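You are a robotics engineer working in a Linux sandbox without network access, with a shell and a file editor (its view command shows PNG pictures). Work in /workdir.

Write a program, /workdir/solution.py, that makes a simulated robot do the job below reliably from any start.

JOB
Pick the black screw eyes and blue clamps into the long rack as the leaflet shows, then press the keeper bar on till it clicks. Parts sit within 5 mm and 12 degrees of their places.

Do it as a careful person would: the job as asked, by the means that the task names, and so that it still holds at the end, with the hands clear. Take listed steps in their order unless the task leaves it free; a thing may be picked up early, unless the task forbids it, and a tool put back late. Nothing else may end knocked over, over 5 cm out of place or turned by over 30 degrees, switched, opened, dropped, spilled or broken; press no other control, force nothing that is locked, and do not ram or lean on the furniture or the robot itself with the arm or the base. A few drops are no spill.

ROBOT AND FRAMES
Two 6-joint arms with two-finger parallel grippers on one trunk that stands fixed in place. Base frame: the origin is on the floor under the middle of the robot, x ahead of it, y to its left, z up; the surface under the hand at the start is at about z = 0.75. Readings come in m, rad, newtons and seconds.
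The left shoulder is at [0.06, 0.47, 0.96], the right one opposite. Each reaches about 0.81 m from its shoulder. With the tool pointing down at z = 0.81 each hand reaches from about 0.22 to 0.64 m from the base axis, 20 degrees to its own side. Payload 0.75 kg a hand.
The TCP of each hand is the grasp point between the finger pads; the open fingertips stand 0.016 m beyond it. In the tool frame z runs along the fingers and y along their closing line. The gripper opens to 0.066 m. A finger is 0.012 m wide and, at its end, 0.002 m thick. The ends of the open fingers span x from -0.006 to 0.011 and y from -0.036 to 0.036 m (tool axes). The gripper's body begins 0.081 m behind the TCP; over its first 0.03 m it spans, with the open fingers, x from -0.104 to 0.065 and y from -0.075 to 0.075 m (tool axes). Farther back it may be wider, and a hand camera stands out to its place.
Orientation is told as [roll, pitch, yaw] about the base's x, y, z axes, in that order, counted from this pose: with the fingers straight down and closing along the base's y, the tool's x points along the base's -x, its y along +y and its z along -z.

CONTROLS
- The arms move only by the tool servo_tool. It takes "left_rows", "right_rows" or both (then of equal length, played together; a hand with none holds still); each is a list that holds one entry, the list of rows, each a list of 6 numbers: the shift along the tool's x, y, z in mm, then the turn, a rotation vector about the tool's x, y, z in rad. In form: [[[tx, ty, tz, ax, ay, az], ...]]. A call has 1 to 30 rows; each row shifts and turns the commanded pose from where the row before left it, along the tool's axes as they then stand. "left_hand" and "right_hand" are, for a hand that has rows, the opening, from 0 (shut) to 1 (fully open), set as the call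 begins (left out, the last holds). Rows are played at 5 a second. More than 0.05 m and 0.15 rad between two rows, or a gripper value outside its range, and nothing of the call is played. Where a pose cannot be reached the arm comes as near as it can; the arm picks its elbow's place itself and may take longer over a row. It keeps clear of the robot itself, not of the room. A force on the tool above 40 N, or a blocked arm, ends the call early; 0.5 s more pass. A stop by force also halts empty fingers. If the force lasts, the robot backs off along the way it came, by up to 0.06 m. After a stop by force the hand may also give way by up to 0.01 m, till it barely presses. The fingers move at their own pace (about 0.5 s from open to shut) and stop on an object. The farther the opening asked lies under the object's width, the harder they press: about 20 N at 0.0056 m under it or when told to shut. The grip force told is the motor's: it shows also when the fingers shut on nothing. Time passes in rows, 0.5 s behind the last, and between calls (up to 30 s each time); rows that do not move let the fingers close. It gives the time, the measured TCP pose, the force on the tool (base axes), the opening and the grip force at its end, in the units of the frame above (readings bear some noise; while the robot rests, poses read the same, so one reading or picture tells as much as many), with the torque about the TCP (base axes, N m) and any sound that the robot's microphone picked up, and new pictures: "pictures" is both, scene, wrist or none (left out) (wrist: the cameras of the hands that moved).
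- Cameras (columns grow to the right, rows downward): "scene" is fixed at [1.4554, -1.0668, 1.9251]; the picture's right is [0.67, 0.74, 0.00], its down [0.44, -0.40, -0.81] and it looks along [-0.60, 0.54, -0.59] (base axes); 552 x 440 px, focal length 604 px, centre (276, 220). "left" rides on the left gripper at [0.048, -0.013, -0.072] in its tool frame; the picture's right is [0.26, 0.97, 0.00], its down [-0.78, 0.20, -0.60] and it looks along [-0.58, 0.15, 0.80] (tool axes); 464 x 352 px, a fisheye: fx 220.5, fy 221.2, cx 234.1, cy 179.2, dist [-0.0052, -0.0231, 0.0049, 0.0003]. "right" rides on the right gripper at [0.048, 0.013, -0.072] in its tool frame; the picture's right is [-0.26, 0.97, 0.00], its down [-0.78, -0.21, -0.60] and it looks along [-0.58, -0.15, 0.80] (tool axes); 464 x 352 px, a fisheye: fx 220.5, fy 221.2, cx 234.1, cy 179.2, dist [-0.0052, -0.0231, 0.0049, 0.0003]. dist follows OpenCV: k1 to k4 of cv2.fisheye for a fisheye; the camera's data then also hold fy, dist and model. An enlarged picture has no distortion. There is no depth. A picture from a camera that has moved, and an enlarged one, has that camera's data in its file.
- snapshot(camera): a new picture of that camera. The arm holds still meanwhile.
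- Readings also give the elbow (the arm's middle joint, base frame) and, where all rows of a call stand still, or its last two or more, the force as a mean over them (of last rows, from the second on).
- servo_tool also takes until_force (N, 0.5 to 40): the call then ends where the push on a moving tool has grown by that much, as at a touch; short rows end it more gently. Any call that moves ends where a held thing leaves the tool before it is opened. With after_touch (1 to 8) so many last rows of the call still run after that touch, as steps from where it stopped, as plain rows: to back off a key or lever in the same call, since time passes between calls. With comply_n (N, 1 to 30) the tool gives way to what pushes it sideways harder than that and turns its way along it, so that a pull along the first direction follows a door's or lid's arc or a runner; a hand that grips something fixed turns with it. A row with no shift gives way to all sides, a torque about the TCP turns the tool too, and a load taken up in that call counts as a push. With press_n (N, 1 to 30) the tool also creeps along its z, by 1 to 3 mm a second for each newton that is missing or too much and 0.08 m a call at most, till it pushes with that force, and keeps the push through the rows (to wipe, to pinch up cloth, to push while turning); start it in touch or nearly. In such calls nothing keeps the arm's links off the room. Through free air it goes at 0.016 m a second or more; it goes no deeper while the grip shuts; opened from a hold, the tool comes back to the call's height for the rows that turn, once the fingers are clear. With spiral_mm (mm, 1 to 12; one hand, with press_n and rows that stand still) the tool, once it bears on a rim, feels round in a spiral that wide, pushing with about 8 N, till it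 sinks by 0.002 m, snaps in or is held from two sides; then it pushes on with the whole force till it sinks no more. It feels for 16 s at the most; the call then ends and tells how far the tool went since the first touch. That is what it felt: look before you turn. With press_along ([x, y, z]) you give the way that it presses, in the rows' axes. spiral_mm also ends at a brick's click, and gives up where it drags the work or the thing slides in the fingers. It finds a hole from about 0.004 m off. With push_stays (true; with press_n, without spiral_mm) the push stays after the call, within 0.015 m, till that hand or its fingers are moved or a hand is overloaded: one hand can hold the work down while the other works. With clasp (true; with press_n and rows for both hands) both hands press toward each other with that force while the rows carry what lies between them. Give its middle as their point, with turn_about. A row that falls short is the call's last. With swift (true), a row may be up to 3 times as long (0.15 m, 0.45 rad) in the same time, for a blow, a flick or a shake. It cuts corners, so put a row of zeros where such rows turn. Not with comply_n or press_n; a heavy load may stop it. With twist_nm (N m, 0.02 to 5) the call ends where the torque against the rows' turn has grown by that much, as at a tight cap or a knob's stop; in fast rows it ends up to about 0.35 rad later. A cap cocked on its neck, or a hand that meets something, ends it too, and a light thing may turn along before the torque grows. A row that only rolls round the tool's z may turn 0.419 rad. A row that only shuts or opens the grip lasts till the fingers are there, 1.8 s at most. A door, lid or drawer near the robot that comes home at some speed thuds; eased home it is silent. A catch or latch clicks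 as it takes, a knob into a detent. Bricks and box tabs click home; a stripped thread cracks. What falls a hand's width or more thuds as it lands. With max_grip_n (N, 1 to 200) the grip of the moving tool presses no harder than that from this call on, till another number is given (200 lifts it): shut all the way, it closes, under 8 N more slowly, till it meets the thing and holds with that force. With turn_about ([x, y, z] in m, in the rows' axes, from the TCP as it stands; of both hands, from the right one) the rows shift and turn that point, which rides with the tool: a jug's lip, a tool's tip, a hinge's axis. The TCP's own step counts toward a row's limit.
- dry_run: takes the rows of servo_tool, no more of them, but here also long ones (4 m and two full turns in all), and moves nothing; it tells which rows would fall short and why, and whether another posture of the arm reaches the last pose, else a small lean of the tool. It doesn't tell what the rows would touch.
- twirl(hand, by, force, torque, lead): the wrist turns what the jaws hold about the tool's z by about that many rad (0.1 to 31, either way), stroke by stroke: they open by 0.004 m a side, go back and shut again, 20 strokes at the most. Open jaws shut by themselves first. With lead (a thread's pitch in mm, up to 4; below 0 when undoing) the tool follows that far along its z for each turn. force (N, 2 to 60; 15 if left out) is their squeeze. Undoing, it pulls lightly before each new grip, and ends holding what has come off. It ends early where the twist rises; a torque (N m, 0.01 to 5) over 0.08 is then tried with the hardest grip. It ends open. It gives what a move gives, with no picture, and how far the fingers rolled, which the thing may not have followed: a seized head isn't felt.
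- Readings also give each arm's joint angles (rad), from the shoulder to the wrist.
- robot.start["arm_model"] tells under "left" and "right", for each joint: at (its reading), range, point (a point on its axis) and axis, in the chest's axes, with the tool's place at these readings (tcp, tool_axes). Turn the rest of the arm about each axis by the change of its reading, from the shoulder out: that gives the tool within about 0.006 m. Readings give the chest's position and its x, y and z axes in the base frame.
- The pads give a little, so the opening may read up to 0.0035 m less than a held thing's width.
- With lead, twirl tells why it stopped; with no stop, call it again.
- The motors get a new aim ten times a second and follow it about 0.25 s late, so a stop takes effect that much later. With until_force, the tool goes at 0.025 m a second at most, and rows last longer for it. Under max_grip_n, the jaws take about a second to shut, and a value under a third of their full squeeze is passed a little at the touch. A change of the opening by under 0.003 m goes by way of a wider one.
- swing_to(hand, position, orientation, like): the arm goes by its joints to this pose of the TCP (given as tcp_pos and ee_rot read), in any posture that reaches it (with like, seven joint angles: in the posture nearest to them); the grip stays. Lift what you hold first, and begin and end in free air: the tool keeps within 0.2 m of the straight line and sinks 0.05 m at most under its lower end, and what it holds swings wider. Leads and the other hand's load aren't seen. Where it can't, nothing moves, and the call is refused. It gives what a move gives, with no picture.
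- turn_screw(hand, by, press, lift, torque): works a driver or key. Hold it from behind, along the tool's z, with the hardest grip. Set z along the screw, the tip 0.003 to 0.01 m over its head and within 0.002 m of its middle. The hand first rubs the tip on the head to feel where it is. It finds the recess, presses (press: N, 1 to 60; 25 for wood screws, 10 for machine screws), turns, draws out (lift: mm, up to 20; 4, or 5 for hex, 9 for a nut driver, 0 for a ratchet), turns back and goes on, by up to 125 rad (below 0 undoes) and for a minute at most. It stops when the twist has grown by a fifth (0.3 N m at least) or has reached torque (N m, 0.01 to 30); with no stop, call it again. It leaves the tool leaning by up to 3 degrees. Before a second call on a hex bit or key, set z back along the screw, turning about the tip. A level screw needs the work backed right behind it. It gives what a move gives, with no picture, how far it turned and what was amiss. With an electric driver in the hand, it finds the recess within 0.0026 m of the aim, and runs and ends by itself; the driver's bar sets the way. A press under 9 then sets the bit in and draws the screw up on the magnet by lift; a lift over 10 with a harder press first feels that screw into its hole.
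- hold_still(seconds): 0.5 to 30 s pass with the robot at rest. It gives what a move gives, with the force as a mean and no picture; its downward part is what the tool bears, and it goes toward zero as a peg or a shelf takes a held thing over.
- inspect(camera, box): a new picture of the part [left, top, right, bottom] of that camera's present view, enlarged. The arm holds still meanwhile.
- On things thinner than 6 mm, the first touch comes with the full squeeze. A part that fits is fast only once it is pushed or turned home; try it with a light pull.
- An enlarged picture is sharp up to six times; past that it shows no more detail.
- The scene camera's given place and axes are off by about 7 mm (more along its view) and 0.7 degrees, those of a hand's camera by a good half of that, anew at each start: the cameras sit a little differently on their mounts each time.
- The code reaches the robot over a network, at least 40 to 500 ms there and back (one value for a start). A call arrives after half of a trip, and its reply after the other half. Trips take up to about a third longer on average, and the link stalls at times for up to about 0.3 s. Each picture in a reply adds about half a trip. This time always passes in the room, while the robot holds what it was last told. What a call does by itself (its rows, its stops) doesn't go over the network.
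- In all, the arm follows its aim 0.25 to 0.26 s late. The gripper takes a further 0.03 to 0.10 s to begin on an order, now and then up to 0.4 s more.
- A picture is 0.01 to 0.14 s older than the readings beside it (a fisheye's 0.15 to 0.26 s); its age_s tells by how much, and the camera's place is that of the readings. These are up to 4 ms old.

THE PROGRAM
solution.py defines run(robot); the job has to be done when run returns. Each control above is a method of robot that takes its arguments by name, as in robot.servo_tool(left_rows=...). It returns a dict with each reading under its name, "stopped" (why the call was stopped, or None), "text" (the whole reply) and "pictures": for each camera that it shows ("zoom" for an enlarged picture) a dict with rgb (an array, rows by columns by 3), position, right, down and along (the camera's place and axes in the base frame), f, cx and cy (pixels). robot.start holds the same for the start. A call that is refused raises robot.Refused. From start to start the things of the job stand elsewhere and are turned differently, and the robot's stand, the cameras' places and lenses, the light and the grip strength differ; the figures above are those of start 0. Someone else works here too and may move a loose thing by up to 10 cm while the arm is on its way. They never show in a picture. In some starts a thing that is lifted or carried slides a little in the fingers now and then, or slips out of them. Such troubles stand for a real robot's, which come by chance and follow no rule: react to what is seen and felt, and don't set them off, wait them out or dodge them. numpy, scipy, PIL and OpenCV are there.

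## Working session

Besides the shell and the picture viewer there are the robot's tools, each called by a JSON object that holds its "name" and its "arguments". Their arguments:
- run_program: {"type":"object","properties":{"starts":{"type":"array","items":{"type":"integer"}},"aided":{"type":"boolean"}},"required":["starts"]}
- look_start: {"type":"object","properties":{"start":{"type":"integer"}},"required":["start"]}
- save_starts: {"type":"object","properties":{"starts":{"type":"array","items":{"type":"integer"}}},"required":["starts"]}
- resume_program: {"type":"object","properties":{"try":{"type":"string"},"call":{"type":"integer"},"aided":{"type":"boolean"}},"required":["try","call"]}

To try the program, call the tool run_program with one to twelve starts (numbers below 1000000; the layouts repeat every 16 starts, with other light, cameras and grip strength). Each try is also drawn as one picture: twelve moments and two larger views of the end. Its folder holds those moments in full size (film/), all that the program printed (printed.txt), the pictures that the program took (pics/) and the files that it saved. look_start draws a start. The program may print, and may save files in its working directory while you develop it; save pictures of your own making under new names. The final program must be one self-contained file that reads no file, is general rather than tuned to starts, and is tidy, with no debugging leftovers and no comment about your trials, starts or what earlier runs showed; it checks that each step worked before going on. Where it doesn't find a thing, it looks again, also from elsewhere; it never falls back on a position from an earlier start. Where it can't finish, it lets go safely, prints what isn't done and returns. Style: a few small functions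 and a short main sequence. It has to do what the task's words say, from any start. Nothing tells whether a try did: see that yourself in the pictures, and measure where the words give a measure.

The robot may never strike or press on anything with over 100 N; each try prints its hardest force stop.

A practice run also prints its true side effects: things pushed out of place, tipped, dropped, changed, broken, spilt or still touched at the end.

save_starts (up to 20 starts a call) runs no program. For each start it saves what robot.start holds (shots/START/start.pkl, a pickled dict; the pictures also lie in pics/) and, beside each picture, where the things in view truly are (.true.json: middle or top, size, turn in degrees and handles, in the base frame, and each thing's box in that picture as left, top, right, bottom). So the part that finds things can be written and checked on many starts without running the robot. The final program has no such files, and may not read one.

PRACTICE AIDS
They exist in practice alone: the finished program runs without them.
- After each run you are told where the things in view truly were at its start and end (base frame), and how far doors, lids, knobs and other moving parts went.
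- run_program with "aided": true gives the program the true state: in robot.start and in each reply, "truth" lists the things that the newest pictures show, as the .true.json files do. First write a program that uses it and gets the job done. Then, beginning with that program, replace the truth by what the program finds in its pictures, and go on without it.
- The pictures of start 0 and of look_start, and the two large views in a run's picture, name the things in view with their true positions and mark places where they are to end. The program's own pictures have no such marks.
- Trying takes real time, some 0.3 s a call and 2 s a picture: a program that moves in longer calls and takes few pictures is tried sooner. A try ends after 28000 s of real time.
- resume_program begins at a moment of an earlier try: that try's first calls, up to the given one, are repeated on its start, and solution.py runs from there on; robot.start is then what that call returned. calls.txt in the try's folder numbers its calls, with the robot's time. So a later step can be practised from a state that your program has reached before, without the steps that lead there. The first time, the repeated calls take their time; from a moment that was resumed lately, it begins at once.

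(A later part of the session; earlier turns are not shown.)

```bash
cd /workdir && ls && wc -l src/*.py
```

```text
an1.py
an10.py
an11.py
an12.py
an13.py
an2.py
an3.py
an4.py
an5.py
an6.py
an7.py
an8.py
an9.py
build.py
chk.py
dev.py
e1.py
e2.py
e3.py
e4.py
e5.py
e6.py
e7.py
e8.py
e9.py
lay.py
mont.py
off.py
pics
plot.py
rec.py
runs
shots
solution.py
src
start0
tmp
vlib.py
xlib.py
   64 src/1_base.py
   93 src/2_outlines.py
  142 src/3_vision.py
  116 src/4_arm.py
   62 src/5_kinds.py
  209 src/6_cell.py
  110 src/7_find.py
   81 src/8_job.py
  877 total
```

```bash
cd /workdir && cat src/1_base.py src/2_outlines.py src/3_vision.py
```

```text
"""Fill the peg rack: three black screw eyes, three blue clamps, then the keeper bar.

Lengths are in mm and poses are 4 x 4 matrices in the base frame. Things are located by
fitting their outlines to the hand cameras' pictures. The outlines of the rack and of the
fingers in the same pictures correct the arms' readings.
"""
import itertools
from dataclasses import dataclass, field

import cv2
import numpy as np
from numpy.linalg import inv, norm
from scipy.spatial.transform import Rotation

X, Y, Z = range(3)
TABLE_Z, PAD_Z, RACK_Z, FOAM_Z = 750, 761, 767, 790
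FULL_OPENING = 66


class Failed(Exception):
    """A step did not have the effect that it should have had."""


# ---------------------------------------------------------------- poses

def shift(x=0, y=0, z=0):
    place = np.stack(np.broadcast_arrays(x, y, z), -1)
    pose = np.tile(np.eye(4), place.shape[:-1] + (1, 1))
    pose[..., :3, 3] = place
    return pose


def turn(axis, angle):
    i, j = (axis + 1) % 3, (axis + 2) % 3
    pose = np.tile(np.eye(4), np.shape(angle) + (1, 1))
    pose[..., i, i] = pose[..., j, j] = np.cos(angle)
    pose[..., j, i], pose[..., i, j] = np.sin(angle), -np.sin(angle)
    return pose


def twist(step):
    """The pose for a shift and a rotation vector."""
    pose = shift(*step[:3])
    pose[:3, :3] = Rotation.from_rotvec(step[3:]).as_matrix()
    return pose


def untwist(pose):
    return np.concatenate([pose[..., :3, 3], Rotation.from_matrix(pose[..., :3, :3]).as_rotvec()], -1)


def apply(pose, points):
    return np.atleast_2d(points) @ pose[..., :3, :3].swapaxes(-1, -2) + pose[..., None, :3, 3]


def unit(vector):
    return vector / np.maximum(norm(vector, axis=-1, keepdims=True), 1e-9)


def grid(*ranges):
    return np.array(list(itertools.product(*ranges)), float)


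DOWN = turn(Y, np.pi)


# ---------------------------------------------------------------- outlines
# A model is a list of short rods, one to a row: middle, direction, the side on which it can
# be an outline, radius, how strictly it keeps to that side, and colour.

DARK, BLUE, ORANGE, WHITE, YELLOW, LIT = range(6)


def wire(points, radius, colour, side=(0, 0, 0), strict=-1, step=2):
    rows = []
    for a, b in itertools.pairwise(np.array(points, float)):
        count = max(1, round(norm(b - a) / step))
        rows += [np.r_[a + (b - a) * (i + 0.5) / count, unit(b - a), side, radius, strict, colour]
                 for i in range(count)]
    return np.array(rows)


def block(middle, size, radius, colour, step=3):
    half = np.array(size) / 2 - radius
    sides = [(np.roll([0, a, b], axis), np.eye(3)[axis]) for axis in (X, Y, Z) for a, b in grid((-1, 1), (-1, 1))]
    return np.vstack([wire([middle + half * (side - way), middle + half * (side + way)],
                           radius, colour, unit(side), 0.707, step) for side, way in sides])


def rim(points, colour, step=3):
    """The edge of a level face that lies to the left of the line through the points."""
    return np.vstack([wire([a, b], 0, colour, np.cross(unit(b - a), [0, 0, 1]), 0.3, step)
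                      for a, b in itertools.pairwise(np.array(points, float))])


def sheet_of(length, width, colour):
    corners = np.array([(1, 1, 0), (-1, 1, 0), (-1, -1, 0), (1, -1, 0), (1, 1, 0)]) * [length / 2, width / 2, 0]
    return rim(corners, colour, 8)


def wall(length):
    return placed(rim([(-length / 2, -1.55, 3.2), (length / 2, -1.55, 3.2)], LIT), turn(Z, [0, np.pi]))


def arc(radius, z=0, half=180, count=13):
    return apply(turn(Z, np.radians(np.linspace(-half, half, count))), [radius, 0, z])[:, 0]


def placed(model, poses):
    return np.vstack([np.c_[apply(pose, model[:, :3]), model[:, 3:6] @ pose[:3, :3].T,
                            model[:, 6:9] @ pose[:3, :3].T, model[:, 9:]] for pose in poses])


def sleeve(start, end):
    """The blue sleeve of a clamp's lever, rounded at its end."""
    way = np.sign(end - start)
    half = np.array([(start, 0, 4.3 * way), (end - 3 * way, 0, 4.3 * way), (end - 0.9 * way, 0, 3.4 * way),
                     (end, 0, 1.3 * way)])
    return np.vstack([wire([a, b], 1.6, BLUE, np.cross(unit(b - a), [0, 1, 0]), 0, 1.5)
                      for a, b in itertools.pairwise(np.vstack([half, half[::-1] * [1, 1, -1]]))])


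def finger_corners(width, back):
    """The corners of both fingers, so far behind their tips, in the tool frame."""
    tip = np.array([(8.4, 0, 0), (-1.4, 0, 0), (-1.4, 1.4, 0), (8.4, 1.4, 0)]) + [0, width / 2 - 0.2, 15.5]
    corners = tip + back * np.array([(0.28, 0.04, -1), (-0.36, 0.1, -1), (-0.19, 0.3, -1), (0.21, 0.43, -1)])
    return np.array([corners, corners * [1, -1, 1]])


def finger_model(width):
    rows = []
    for tip, root, sign in zip(finger_corners(width, 0), finger_corners(width, 26), (1, -1)):
        for i, side in enumerate([(1, -1, 0.3), (-1, -1, 0.3), (-1, 1, 0.7), (1, 1, 0.7)]):
            rows.append(wire([tip[i], root[i]], 0, DARK, unit(np.multiply(side, [1, sign, 1])), 0.65))
        rows.append(wire(tip[:2], 0, DARK, unit([0, -sign, 1]), 0.7))
        rows.append(wire(tip[2:], 0, DARK, unit([0, sign, 1.4]), 0.7))
    return np.vstack(rows)


PEGS = shift(26, [41, 88, 135], 0)
POCKETS = shift(-16.7, [-21.85, -75.85, -129.85], 0)
BOTH_FACES = turn(X, [0, np.pi])
LEVERS = BOTH_FACES @ shift(y=8.5) @ turn(Z, np.radians(-14.7))

PEG_MODEL = np.vstack([wire([(0, 0, 24), (0, 0, 47)], 3.7, WHITE), rim(arc(16.6, 7, count=25), LIT, 5)])
POCKET_MODEL = np.vstack([placed(wall(48), shift(y=[13.9, -13.9]) @ turn(Z, [-0.263, 0.263])),
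                          placed(wall(36), [shift(-29.5) @ turn(Z, np.pi / 2)])])
RACK_MODEL = np.vstack([block([0, 0, -3], (100, 330, 6), 2, ORANGE),
                        placed(PEG_MODEL, PEGS), placed(POCKET_MODEL, POCKETS)])
EYE_MODEL = np.vstack([wire([(-22, -0.6, 0), *arc(12.85, 0, 124, 28), (-22, 0.6, 0)], 2.75, DARK),
                       wire([(-25, 0, 0), (-62, 0, 0)], 2.55, DARK)])
CLAMP_MODEL = placed(np.vstack([sleeve(-3, -25.3), sleeve(17.5, 24.6)]), LEVERS)
BAR_MODEL = block([0, 0, 0], (125, 18, 16), 0.3, DARK, 2)
PAD_MODEL = sheet_of(220, 560, YELLOW)
FOAM_MODEL = rim([(0, 50, 0), (0, -250, 0)], LIT, 8)
PANEL = shift(-96) @ turn(Y, np.radians(-62)) @ shift(148)
LEAFLET_MODEL = np.vstack([sheet_of(193, 420, WHITE), placed(sheet_of(297, 420, WHITE), [PANEL])])


# ---------------------------------------------------------------- pictures

def camera_pose(picture):
    pose = shift(*np.multiply(picture["position"], 1000))
    pose[:3, :3] = Rotation.from_matrix(np.c_[picture["right"], picture["down"], picture["along"]]).as_matrix()
    return pose


class View:
    """An enlarged picture with the pose of its camera."""

    def __init__(self, picture, pose):
        self.rgb = cv2.GaussianBlur(picture["rgb"].astype(np.float32), (0, 0), 0.7)
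        self.focal, self.middle = picture["f"], np.array([picture["cx"], picture["cy"]]) - 0.5
        self.pose = pose
        self.clear = np.pad(np.ones(np.subtract(self.rgb.shape[:2], 8), np.float32), 4)

    def project(self, points):
        local = apply(inv(self.pose), points)
        return local[..., :2] / np.maximum(local[..., 2:], 5) * self.focal + self.middle

    def at_height(self, pixels, z):
        rays = np.insert((pixels - self.middle) / self.focal, 2, 1, -1) @ self.pose[:3, :3].T
        return self.pose[:3, 3] + rays * (z - self.pose[Z, 3]) / np.minimum(rays[..., 2:], -0.01)

    def hide(self, points):
        cv2.fillConvexPoly(self.clear, cv2.convexHull(self.project(points).round().astype(np.int32)), 0)


def sample(image, pixels):
    """The image at a table of pixel positions."""
    return cv2.remap(image, pixels.astype(np.float32), None, cv2.INTER_LINEAR)


def outline(model, pose, view):
    """Points, outward normals and colours of the outline that the view should show."""
    across = np.cross(model[:, 3:6], unit(model[:, :3] - apply(inv(pose), view.pose[:3, 3])))
    rods, across = np.vstack([model, model]), np.vstack([across, -across])
    normals = unit(across)
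    points = apply(pose, rods[:, :3] + normals * rods[:, 9:10])
    keep = ((normals * rods[:, 6:9]).sum(1) >= rods[:, 10]) & (norm(across, axis=1) > 0.25)
    keep &= sample(view.clear, view.project(points)[None])[0] > 0.5
    return points[keep], normals[keep] @ pose[:3, :3].T, rods[keep, 11]


def edge_strength(strips, colours):
    """How strongly each strip of pixels steps from its colour to the warm tones of the workplace."""
    red, green, blue = strips.transpose(2, 0, 1)
    warmth = red - blue
    hue = (green - blue) / np.maximum(warmth, 1)
    (red_in, blue_in, warm_in, hue_in), (red_out, blue_out, warm_out, hue_out) = (
        np.roll([red, blue, warmth, hue], by, 2) for by in (2, -3))
    dull = warm_in < 0.5 * warm_out
    orange = (hue_in < 0.48) & (warm_in > 0.4 * red_in)
    fits = np.choose(colours, [dull & (red_in < 0.85 * red_out),
                               dull & (np.minimum(warm_in, np.roll(warm_in, 1, 1)) < 4),
                               orange & (hue_in < hue_out - 0.07) & (red_in > 0.6 * red_out),
                               dull & (blue_in > blue_out),
                               (hue_in > hue_out + 0.04) & (warm_in > 0.25 * red_in) & (hue_out > 0.42),
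                               (abs(hue_in - hue_out) < 0.2) & (warm_in > 0.3 * red_in)])
    level = np.choose(colours, [-warmth, -warmth, 2 * red - 3 * green + 0.6 * blue, -warmth, 250 * hue, red + green])
    return np.roll(level, 1, 1) - np.roll(level, -1, 1), fits & (warm_out > np.maximum(0.25 * red_out, 15))


def find_edges(model, pose, view, reach):
    """For each outline point: how it moves with the pose, how far off its edge is (or nan),
    how much a pixel is there, and what it counts for among the points that cover it."""
    points, normals, colours = outline(model, pose, view)
    if not len(points):
        return np.zeros((0, 9))
    pixels, flat = view.project(points), normals @ view.pose[:3, :2]
    scale = apply(inv(view.pose), points)[:, Z] / view.focal * norm(flat, axis=1)
    span = np.clip(reach / scale, 2.5, 40)[:, None]
    steps = np.arange(-int(span.max()) - 4, int(span.max()) + 5)
    strips = sample(view.rgb, pixels[:, None] + unit(flat)[:, None] * steps[:, None])
    slope, fits = edge_strength(strips, colours.astype(int)[:, None])
    fits &= (abs(steps) <= span) & (slope > 5) & (slope >= np.roll(slope, 1, 1)) & (slope >= np.roll(slope, -1, 1))
    best = np.maximum((fits * slope * np.exp(-1.5 * (steps / span) ** 2)).argmax(1), 1)
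    before, peak, after = (slope[np.arange(len(best)), best + i] for i in (-1, 0, 1))
    offset = steps[best] + 0.5 * (before - after) / np.minimum(before - 2 * peak + after, -1e-6)
    own_normals = normals @ pose[:3, :3]
    _, cell, crowd = np.unique((pixels * scale.mean() // 1.2) @ [1, 1e4], return_inverse=True, return_counts=True)
    return np.c_[own_normals, np.cross(apply(inv(pose), points), own_normals),
                 np.where(fits.any(1), offset * scale, np.nan), scale, 1 / crowd[cell]]


@dataclass
class Fit:
    pose: np.ndarray
    covariance: np.ndarray
    matched: float
    share: float


def fit(model, guess, views, covariance, reach, rough=0.35):
    """Moves the model from a guessed pose until its outline lies on the edges in the views."""
    pose, prior = guess, inv(covariance)
    for reach in np.maximum(np.geomspace(reach, 2.5 * rough, 3 + round(np.sqrt(reach))), 3.5 * rough):
        edges = np.vstack([find_edges(model, pose, view, reach) for view in views])
        found = edges[np.isfinite(edges[:, 6])]
        motion, offset, noise = found[:, :6], found[:, 6], np.hypot(found[:, 7], rough)
        step = np.zeros(6)
        for tolerance in reach * np.array([1, 0.5, 0.25, 0.2]):
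            weight = 1 / (1 + ((offset - motion @ step) / np.maximum(tolerance, noise / 2)) ** 2) / noise ** 2
            information = motion.T * weight @ motion + prior
            step = inv(information) @ (motion.T * weight @ offset - prior @ untwist(inv(guess) @ pose))
        pose = pose @ twist(step)
    matched = found[abs(offset - motion @ step) < noise, 8].sum()
    return Fit(pose, inv(information), matched, matched / max(edges[:, 8].sum(), 1))


def best_fit(model, guesses, *details):
    return max((fit(model, guess, *details) for guess in guesses), key=lambda found: found.matched * found.share ** 0.5)


def spread(mm, rad):
    """The covariance of a pose that is uncertain by so much along and about its own axes."""
    return np.diag(np.r_[np.broadcast_to(mm, 3), np.broadcast_to(rad, 3)] ** 2.0)


def colour_mask(view, colour):
    red, green, blue = view.rgb.transpose(2, 0, 1)
    masks = {DARK: (red - blue < np.maximum(0.3 * red, 18)) & (blue < red + 25) & (red < 115),
             BLUE: blue > np.maximum(1.3 * red, red + 14),
             ORANGE: (red - blue > 0.4 * red + 10) & (green - blue < 0.47 * (red - blue))}
    return masks[colour] * view.clear


def likely_poses(model, poses, view, count):
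    """The poses at which the model best covers its colour in the view, each slid to where it does."""
    mask = cv2.GaussianBlur(colour_mask(view, model[0, 11]), (0, 0), view.focal / norm((poses[0] - view.pose)[:3, 3]))
    slides = grid(range(-27, 28, 3), range(-27, 28, 3), [0])
    moves = view.project(poses[0, :3, 3] + slides) - view.project(poses[0, :3, 3])
    scores = np.zeros((len(poses), len(slides)))
    for score, pose in zip(scores, poses):
        points, normals, _ = outline(model, pose, view)
        if len(points):
            inner, outer = (sample(mask, view.project(points + by * normals) + moves[:, None]) for by in (-1.6, 2.4))
            score += (inner - outer - 0.2).sum(1)
    return [shift(*slides[scores[i].argmax()]) @ poses[i] for i in np.argsort(-scores.max(1))[:count]]
```

```bash
cd /workdir && cat src/4_arm.py src/5_kinds.py
```

```text
# ---------------------------------------------------------------- arms

UPPER_ARM, FOREARM, HAND = 305.9, 300, 199.7
LOWEST = np.array([-2.9, -1.2, 0.42, -1.5, 0.3, -2.98])
HIGHEST = np.array([2.9, 1.39, 2.7, 1.5, 2.13, 2.98])
FRICTION_SLACK = np.array([5.3, 13, 6.5, 1.5, 1, 4.5]) / 1000
LEAST_TURN = np.array([1.2, 2.5, 3, 2, 2, 3]) / 1000
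DROOP = np.array([0, -14, -3, 0, -4, 0]) / 1000


class Arm:
    def __init__(self, robot, side, errors):
        self.robot, self.side, self.reply = robot, side, robot.start
        self.shoulder = 1000 * np.add(robot.start["chest position"], robot.start["arm_model"][side]["point"][1])
        self.shoulder = self.shoulder.round()
        self.lens = robot.start["pictures"][side]
        self.mount = inv(self.reading) @ camera_pose(self.lens)
        self.command, self.lead = self.angles + DROOP, DROOP
        self.errors = errors
        self.load = self.hold = None  # what the fingers hold, and its pose in the tool frame

    @property
    def reading(self):
        roll, pitch, yaw = self.reply[f"{self.side}_ee_rot"]
        place = np.multiply(self.reply[f"{self.side}_tcp_pos"], 1000)
        return shift(*place) @ turn(Z, yaw) @ turn(Y, pitch) @ turn(X, roll) @ DOWN

    @property
    def angles(self):
        return self.inverse(self.reading)

    @property
    def width(self):
        return 1000 * self.reply[f"{self.side}_gripper_width"]

    def links(self, angles):
        """The poses of the forearm, at the elbow, and of the tool."""
        swing, lean, bend, roll, pitch, spin = np.moveaxis(angles, -1, 0)
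        elbow = shift(*self.shoulder) @ turn(Z, swing) @ turn(Y, lean) @ shift(z=UPPER_ARM) @ turn(Y, bend)
        return elbow, elbow @ shift(z=FOREARM) @ turn(Z, roll) @ turn(Y, pitch) @ turn(Z, spin) @ shift(z=HAND)

    def inverse(self, tool):
        wrist = tool[..., :3, 3] - HAND * tool[..., :3, Z] - self.shoulder
        length = norm(wrist, axis=-1)
        swing = np.arctan2(wrist[..., Y], wrist[..., X])
        bend = np.arccos(np.clip((length ** 2 - UPPER_ARM ** 2 - FOREARM ** 2) / (2 * UPPER_ARM * FOREARM), -1, 1))
        lean = np.arccos(wrist[..., Z] / length) - np.arctan2(np.sin(bend), UPPER_ARM / FOREARM + np.cos(bend))
        hand = turn(Y, -lean - bend) @ turn(Z, -swing) @ tool
        return np.stack([swing, lean, bend, np.arctan2(hand[..., Y, Z], hand[..., X, Z]),
                         np.arccos(np.clip(hand[..., Z, Z], -1, 1)), np.arctan2(hand[..., Z, Y], -hand[..., Z, X])], -1)

    def misreading(self, angles):
        """How far the joints truly stand from their readings: by offset, by sag and by scale."""
        _, lean, bend, roll, pitch, _ = np.moveaxis(angles, -1, 0)
        out, up = np.sin(lean + bend), np.cos(lean + bend)
        elbow = 0.3 * out + 0.08 * (out * np.cos(pitch) + up * np.cos(roll) * np.sin(pitch))
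        levers = np.stack([0 * out, elbow + 0.3 * np.sin(lean), elbow, -0.08 * out * np.sin(roll) * np.sin(pitch),
                           0.08 * (up * np.sin(pitch) + out * np.cos(roll) * np.cos(pitch)), 0 * out], -1)
        return self.errors[0] + self.errors[1] * levers + self.errors[2] * (angles - [0, 0.8, 0.8, 0, 1.3, 0])

    def tool_at(self, angles):
        return self.links(angles + self.misreading(angles))[1]

    def camera_at(self, angles):
        return self.tool_at(angles) @ self.mount @ twist(self.errors[3])

    def angles_for(self, tool):
        true = self.inverse(tool)
        return true - self.misreading(true - self.misreading(true))

    @property
    def tool(self):
        return self.tool_at(self.angles)

    def play(self, rows, opening=None, **options):
        if opening is not None:
            options[f"{self.side}_hand"] = float(np.clip(opening / FULL_OPENING, 0, 1))
        for first in range(0, len(rows), 30):
            self.reply = self.robot.servo_tool(**{f"{self.side}_rows": [rows[first:first + 30].tolist()]}, **options)
            if self.reply["stopped"] or "out of reach" in self.reply["text"]:
                self.command, self.lead = self.angles + DROOP, DROOP
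                return False
        return True

    def move(self, goal, step=30, **options):
        """Turns the joints to the goal. Each is commanded ahead by what its friction takes up."""
        change = goal - self.angles
        slack = np.sign(change) * (abs(change) > LEAST_TURN) * FRICTION_SLACK
        start, self.command = self.command, goal + self.lead + slack
        for count in itertools.count(1):
            poses = self.links(np.linspace(start, self.command, count + 1))[1]
            rows = untwist(inv(poses[:-1]) @ poses[1:])
            if norm(rows[:, :3], axis=1).max() <= step and norm(rows[:, 3:], axis=1).max() <= 0.13:
                break
        arrived = self.play(np.vstack([rows, np.zeros((1, 6))]), **options)
        if arrived:
            trust = np.clip(0.35 + 2 * abs(change).max(), 0, 0.9)
            self.lead = np.clip(self.lead + trust * (goal - self.angles), -0.05, 0.05)
        return arrived

    def picture(self, points):
        """An enlarged picture of the points, with the fingers masked."""
        camera = self.camera_at(self.angles)
        local = apply(inv(camera), points)
        flat = local[:, :2] / np.maximum(local[:, 2:], 5)
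        corners = np.clip([flat.min(0), flat.max(0)], [-1.3, -1.15], [1.3, 0.7])
        box = unit(corners) * np.arctan(norm(corners, axis=1, keepdims=True)) * self.lens["f"]
        size = self.lens["rgb"].shape[1::-1]
        box = np.clip(box + [self.lens["cx"], self.lens["cy"]], [[0, 0], [40, 40]], [np.subtract(size, 40), size])
        reply = self.robot.inspect(camera=self.side, box=box.round().astype(int).ravel().tolist())
        view = View(reply["pictures"]["zoom"], camera)
        for finger in np.concatenate([finger_corners(self.width, back) for back in (-1.5, 80)], 1):
            view.hide(apply(self.tool, finger))
        return view


# ---------------------------------------------------------------- the parts

FINGERTIP = shift(3.5, 0, 15.5)
GRIP = np.dtype([("tool", float, (4, 4)), ("shut", float, (4, 4)), ("opening", float), ("cost", float)])


def grips(places, opening, depths, pitches, rolls, round_bar=False, cost=0):
    """Tool poses in a part's frame, before and after the fingers have shut and squared the part up."""
    depth, pitch, roll = grid(depths, np.radians(pitches), np.radians(rolls)).T
    square = shift(z=4.9 * abs(np.sin(pitch)) - depth) @ turn(Y, pitch) @ turn(X, np.pi) @ inv(FINGERTIP)
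    table = np.zeros((len(places), len(depth)), GRIP)
    table["tool"] = places[:, None] @ turn(X, roll) @ square
    table["shut"] = table["tool"] if round_bar else places[:, None] @ square
    table["opening"] = opening
    table["cost"] = cost + (depth - depths[0]) ** 2 + 10 * pitch ** 2 + (10 if round_bar else 40) * roll ** 2
    return table.ravel()


@dataclass(eq=False)
class Kind:
    name: str
    count: int
    model: np.ndarray
    blob: tuple  # greatest width and least area of its colour, seen from above
    rolls: tuple  # how it may lie, in degrees about its length
    boxes: list  # poses and sizes that enclose it
    grips: np.ndarray
    seats: np.ndarray  # in the rack's frame
    heights: tuple  # over its seat: free of everything, and just over what guides it
    play: float


@dataclass(eq=False)
class Thing:
    kind: Kind
    pose: np.ndarray

    @property
    def points(self):
        return apply(self.pose, self.kind.model[:, :3])

    @property
    def middle(self):
        return self.points.mean(0)


BOTH_WAYS = turn(Z, [0, np.pi])
EYE = Kind("black screw eye", 3, EYE_MODEL, (18, 150), (0, -40, 40),
           [(shift(), (31, 31, 5.5)), (shift(-41), (53, 6, 5.5))],
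           grips(shift([-35]), 14, (2.7, 1.7, 0.7), range(-40, 41, 10), range(-45, 46, 9), True),
           PEGS @ shift(z=10.75), (60, 12), 2)
CLAMP = Kind("blue clamp", 3, CLAMP_MODEL, (36, 50), (0, -30, 30, -60, 60, 90),
             [(lever, (51, 4, 12)) for lever in LEVERS],
             grips(LEVERS @ BOTH_FACES @ shift(-18), 11, (0.5, -1), range(-40, 21, 10), range(-30, 31, 10)),
             POCKETS @ shift(-0.8, 0, 6), (25, 9), 1.3)
BAR = Kind("keeper bar", 1, BAR_MODEL, (42, 1100), (0,),
           [(shift(), (125, 18, 16))],
           grips(BOTH_WAYS @ shift(8), 27, (4, 2), range(-30, 31, 10), range(-10, 11, 5)),
           PEGS[1] @ shift(z=58) @ BOTH_WAYS, (20, 6), 1)
KINDS = EYE, CLAMP, BAR
```

```bash
cd /workdir && cat src/6_cell.py
```

```text
# ---------------------------------------------------------------- what is known of the workplace

ARM_ERRORS = np.array([[0.025, 0.025, 0.025, 0.04, 0.04, 0.04], [0, 0.03, 0.03, 0.25, 0.25, 0],
                       [0.008, 0.015, 0.015, 0.015, 0.015, 0.003], [4, 4, 4, 0.007, 0.007, 0.007]]).ravel()
DRIFT = np.r_[0.15, 0.15, 0.0007, np.tile(np.pad(np.full(6, 0.0002), (0, 18)), 2)]


class Cell:
    def __init__(self, robot):
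        self.state = np.zeros(3 + 2 * len(ARM_ERRORS))  # the rack's x, y and yaw, then each arm's errors
        self.covariance = np.diag(np.r_[0, 0, 0, ARM_ERRORS, ARM_ERRORS] ** 2)
        self.arms = [Arm(robot, side, errors)
                     for side, errors in zip(("left", "right"), self.state[3:].reshape(2, 4, 6))]
        self.things = []
        self.furniture = {"table": (shift(450, 0, TABLE_Z - 100), (900, 2000, 200))}

    @property
    def rack(self):
        return shift(*self.state[:2], RACK_Z) @ turn(Z, self.state[2])

    def reset_rack(self, pose):
        self.state[:3] = *pose[:2, 3], np.arctan2(pose[Y, X], pose[X, X])
        self.covariance[:3, :3] += np.diag([10, 10, 0.04]) ** 2

    def learn(self, arm, view, model, where):
        """Kalman update of the state from a model whose pose, where(), follows from that state."""
        angles = arm.angles
        expected = inv(where()) @ arm.camera_at(angles)
        nudged = []
        for i in range(len(self.state)):
            self.state[i] += 1e-5
            nudged.append(expected @ inv(arm.camera_at(angles)) @ where())
            self.state[i] -= 1e-5
        slope = untwist(np.array(nudged)).T / 1e-5
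        prior = slope @ self.covariance @ slope.T + spread(0.25, 0.001)
        found = fit(model, where(), [view], prior, min(2 + 2.5 * np.sqrt(prior[:3, :3].trace()), 25))
        if found.matched < 25 or found.share < 0.35:
            return False
        gain = self.covariance @ slope.T @ inv(prior)
        self.state += gain @ untwist(inv(where()) @ found.pose)
        self.covariance -= gain @ (prior - found.covariance) @ gain.T
        view.pose = arm.camera_at(angles)
        return True

    def look(self, arm, points, margin):
        view = arm.picture((np.atleast_2d(points)[:, None] + margin * grid((-1, 1), (-1, 1), [0])).reshape(-1, 3))
        self.covariance += np.diag(DRIFT ** 2)
        view.shows_rack = self.learn(arm, view, RACK_MODEL, lambda: self.rack)
        return view

    def obstacles(self, without):
        rack = [(shift(z=-3), (100, 330, 6)), *((pocket @ shift(z=1), (62, 44, 3)) for pocket in POCKETS)]
        for peg in PEGS:
            rack += [(peg @ shift(z=25), (12, 12, 54)), (peg @ shift(z=4), (32, 32, 8)),
                     (peg @ shift(-56, 0, 7), (6, 18, 14))]
        boxes = [*self.furniture.values(), *((self.rack @ pose, size) for pose, size in rack)]
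        boxes += [(thing.pose @ pose, size) for thing in self.things if thing is not without
                  for pose, size in thing.kind.boxes]
        return boxes

    def free_seats(self, thing):
        seats = self.rack @ thing.kind.seats
        return np.array([seat for seat in seats if all(norm((other.pose - seat)[:3, 3]) > 20
                                                       for other in self.things if other is not thing)])

    def is_seated(self, thing):
        errors = untwist(inv(self.rack @ thing.kind.seats) @ thing.pose)
        return any((norm(errors[:, :3] * [1, 1, 2], axis=1) < 3.8) & (norm(errors[:, 3:], axis=1) < 0.11))

    def loose(self, kind):
        return [thing for thing in self.things if thing.kind is kind and not self.is_seated(thing)]

    def missing(self, kind):
        return kind.count - sum(thing.kind is kind and self.is_seated(thing) for thing in self.things)


# ---------------------------------------------------------------- planning

BODY = np.vstack([grid((-76, -40, 0, 37), (-47, 0, 47), [-109], [36]), grid((-60, 0), [0], (-150, -195), [42])])
BODY_GUARD = np.array([(4, 22, -21, 54), (4, -22, -21, 54), (-6, 35, -107, 81), (-6, -35, -107, 81)])
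TRUNK = (shift(-60, 0, 726), (400, 2000, 200))
LEANS = np.array([twist([0, 0, 0, x, y, 0]) for x, y in grid(*[np.linspace(-0.6, 0.6, 7)] * 2)])


def overlap(middles, radii, boxes):
    """The squared depths to which each set of balls sinks into the boxes."""
    total = np.zeros(middles.shape[:-2])
    for pose, size in boxes:
        x, y, z = np.moveaxis(abs((middles - pose[:3, 3]) @ pose[:3, :3]) - np.divide(size, 2), -1, 0)
        total += np.maximum(radii - np.maximum(np.maximum(x, y), z), 0).max(-1) ** 2
    return total


def intrusion(cell, arm, angles, opening, thing=None, margin=0):
    """How badly the arm, in each of these postures, would meet anything but the thing."""
    balls = [BODY]
    for back in (0, 4, 9, 16, 25, 36, 50, 70):
        corners = finger_corners(opening, back)
        points = np.vstack([*corners, corners[:, 2:].mean(1)])
        balls.append(np.insert(points, 3, 0.08 * back + margin, 1))
    if arm.hold is not None and margin:
        balls.append(np.insert(apply(arm.hold, arm.load.kind.model[::6, :3]), 3, 4 + margin, 1))
    balls = np.vstack(balls)
    elbow, tool = arm.links(angles + arm.misreading(angles))
    boxes = cell.obstacles(thing or arm.load)
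    return (overlap(apply(tool, balls[:, :3]), balls[:, 3], boxes)
            + overlap(apply(elbow, grid([0], [0], range(0, 301, 30))), 38, cell.furniture.values())
            + overlap(apply(arm.links(angles)[1], BODY_GUARD[:, :3]), BODY_GUARD[:, 3], [TRUNK]) / 4)


def effort(cell, arm, tools, opening, thing=None, spin_slack=0):
    """What each tool pose costs in lean and in closeness to other things; infinite if out of reach."""
    angles = arm.angles_for(tools)
    lean = np.arccos(np.clip(-tools[..., Z, Z], -1, 1))
    fine = (abs(angles - angles.clip(LOWEST, HIGHEST)) <= [0, 0, 0, 0, 0, spin_slack]).all(-1) & (lean < 1)
    cost = np.full(fine.shape, np.inf)
    cost[fine] = 10 * lean[fine] ** 2 + 2 * intrusion(cell, arm, angles[fine], opening, thing)
    return cost


def grip_efforts(cell, arm, thing, poses, table, stage):
    """The effort of each grip (columns) on the thing in each of the poses (rows)."""
    cost = np.zeros((len(poses), len(table)))
    for opening in np.unique(table["opening"]):
        some = table["opening"] == opening
        cost[:, some] = effort(cell, arm, poses[:, None] @ table[stage][some], opening, thing, 0.2 * (stage == "tool"))
    return cost


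@dataclass
class Plan:
    cost: float
    arm: Arm
    grip: np.void
    target: np.ndarray


def cheapest_move(cell, thing, start, targets, extra=0):
    """The best arm, grip and target for moving the thing on from the start pose."""
    plans = []
    for arm in cell.arms:
        table = thing.kind.grips
        taking = table["cost"] + grip_efforts(cell, arm, thing, start[None], table, "tool")[0]
        best = np.argsort(taking)[:120]
        cost = taking[best] + grip_efforts(cell, arm, thing, targets, table[best], "shut") + np.reshape(extra, (-1, 1))
        target, grip = np.unravel_index(cost.argmin(), cost.shape)
        plans.append(Plan(cost.min(), arm, table[best[grip]], targets[target]))
    return min(plans, key=lambda plan: plan.cost)


def plan_move(cell, thing):
    return cheapest_move(cell, thing, thing.pose, cell.free_seats(thing))


# ---------------------------------------------------------------- moving

def travel(cell, arm, tool, **options):
    """Takes the arm to a tool pose, by a detour where the straight way is not free."""
    start, goal = arm.angles, arm.angles_for(tool).clip(LOWEST, HIGHEST)
    opening = max(arm.width, options.get("opening", 0))
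    stops = [goal]
    if intrusion(cell, arm, np.linspace(start, goal, 21)[1:-1], opening, margin=6).sum() > 10:
        detours = np.random.default_rng(0).normal(size=(90, 6)) * np.linspace(0, 0.4, 90)[:, None]
        vias = ((start + goal) / 2 + detours * [1, 1, 1, 0.3, 0.7, 3]).clip(LOWEST, HIGHEST)
        ways = np.vstack([np.linspace(start, vias, 11)[1:], np.linspace(vias, goal, 11)[1:-1]])
        stops.insert(0, vias[np.argmin(intrusion(cell, arm, ways, opening, margin=6).sum(0) + 40 * norm(detours, axis=1))])
    for stop in stops:
        if not arm.move(stop, **options):
            raise Failed(f"the {arm.side} arm was stopped on its way: {arm.reply['stopped']}")


def settle(arm, tool, tolerance, tries=6):
    """Repeats a short move until the fingertips are within the tolerance along x, y and z."""
    goal = arm.angles_for(tool).clip(LOWEST - 0.03, HIGHEST + 0.02)
    for _ in range(tries):
        if not arm.move(goal, step=6):
            raise Failed(f"the {arm.side} arm was stopped: {arm.reply['stopped']}")
        if norm(((arm.tool - tool) @ FINGERTIP)[:3, 3] / tolerance) < 1:
            return True
    return False


def overhead(arm, x, y, z=1110):
    """A tool pose from which the camera looks straight ahead and down."""
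    return shift(x, y, z) @ turn(Z, -0.26 * np.sign(arm.shoulder[Y])) @ DOWN


def park(cell, arm):
    pose = overhead(arm, 250, 1.2 * arm.shoulder[Y] + 60 if arm.side == "left" else -370, 1120)
    if norm((arm.tool - pose)[:3, 3]) > 40:
        travel(cell, arm, pose)


def make_way(cell, arm):
    for other in cell.arms:
        if other is not arm:
            park(cell, other)


def aim(cell, arm, spot, attitude, offset, **options):
    """Brings the spot to the offset in the tool's frame, with the tool near the given attitude."""
    make_way(cell, arm)
    turned = np.block([[attitude[:3, :3], np.zeros((3, 1))], [0, 0, 0, 1]])
    yaws = np.linspace(-3, 3, 21)
    tools = shift(*spot) @ LEANS[:, None] @ turn(Z, yaws) @ turned @ shift(*np.negative(offset))
    cost = effort(cell, arm, tools, FULL_OPENING) + 3 * yaws ** 2
    travel(cell, arm, tools[np.unravel_index(cost.argmin(), cost.shape)], **options)
```

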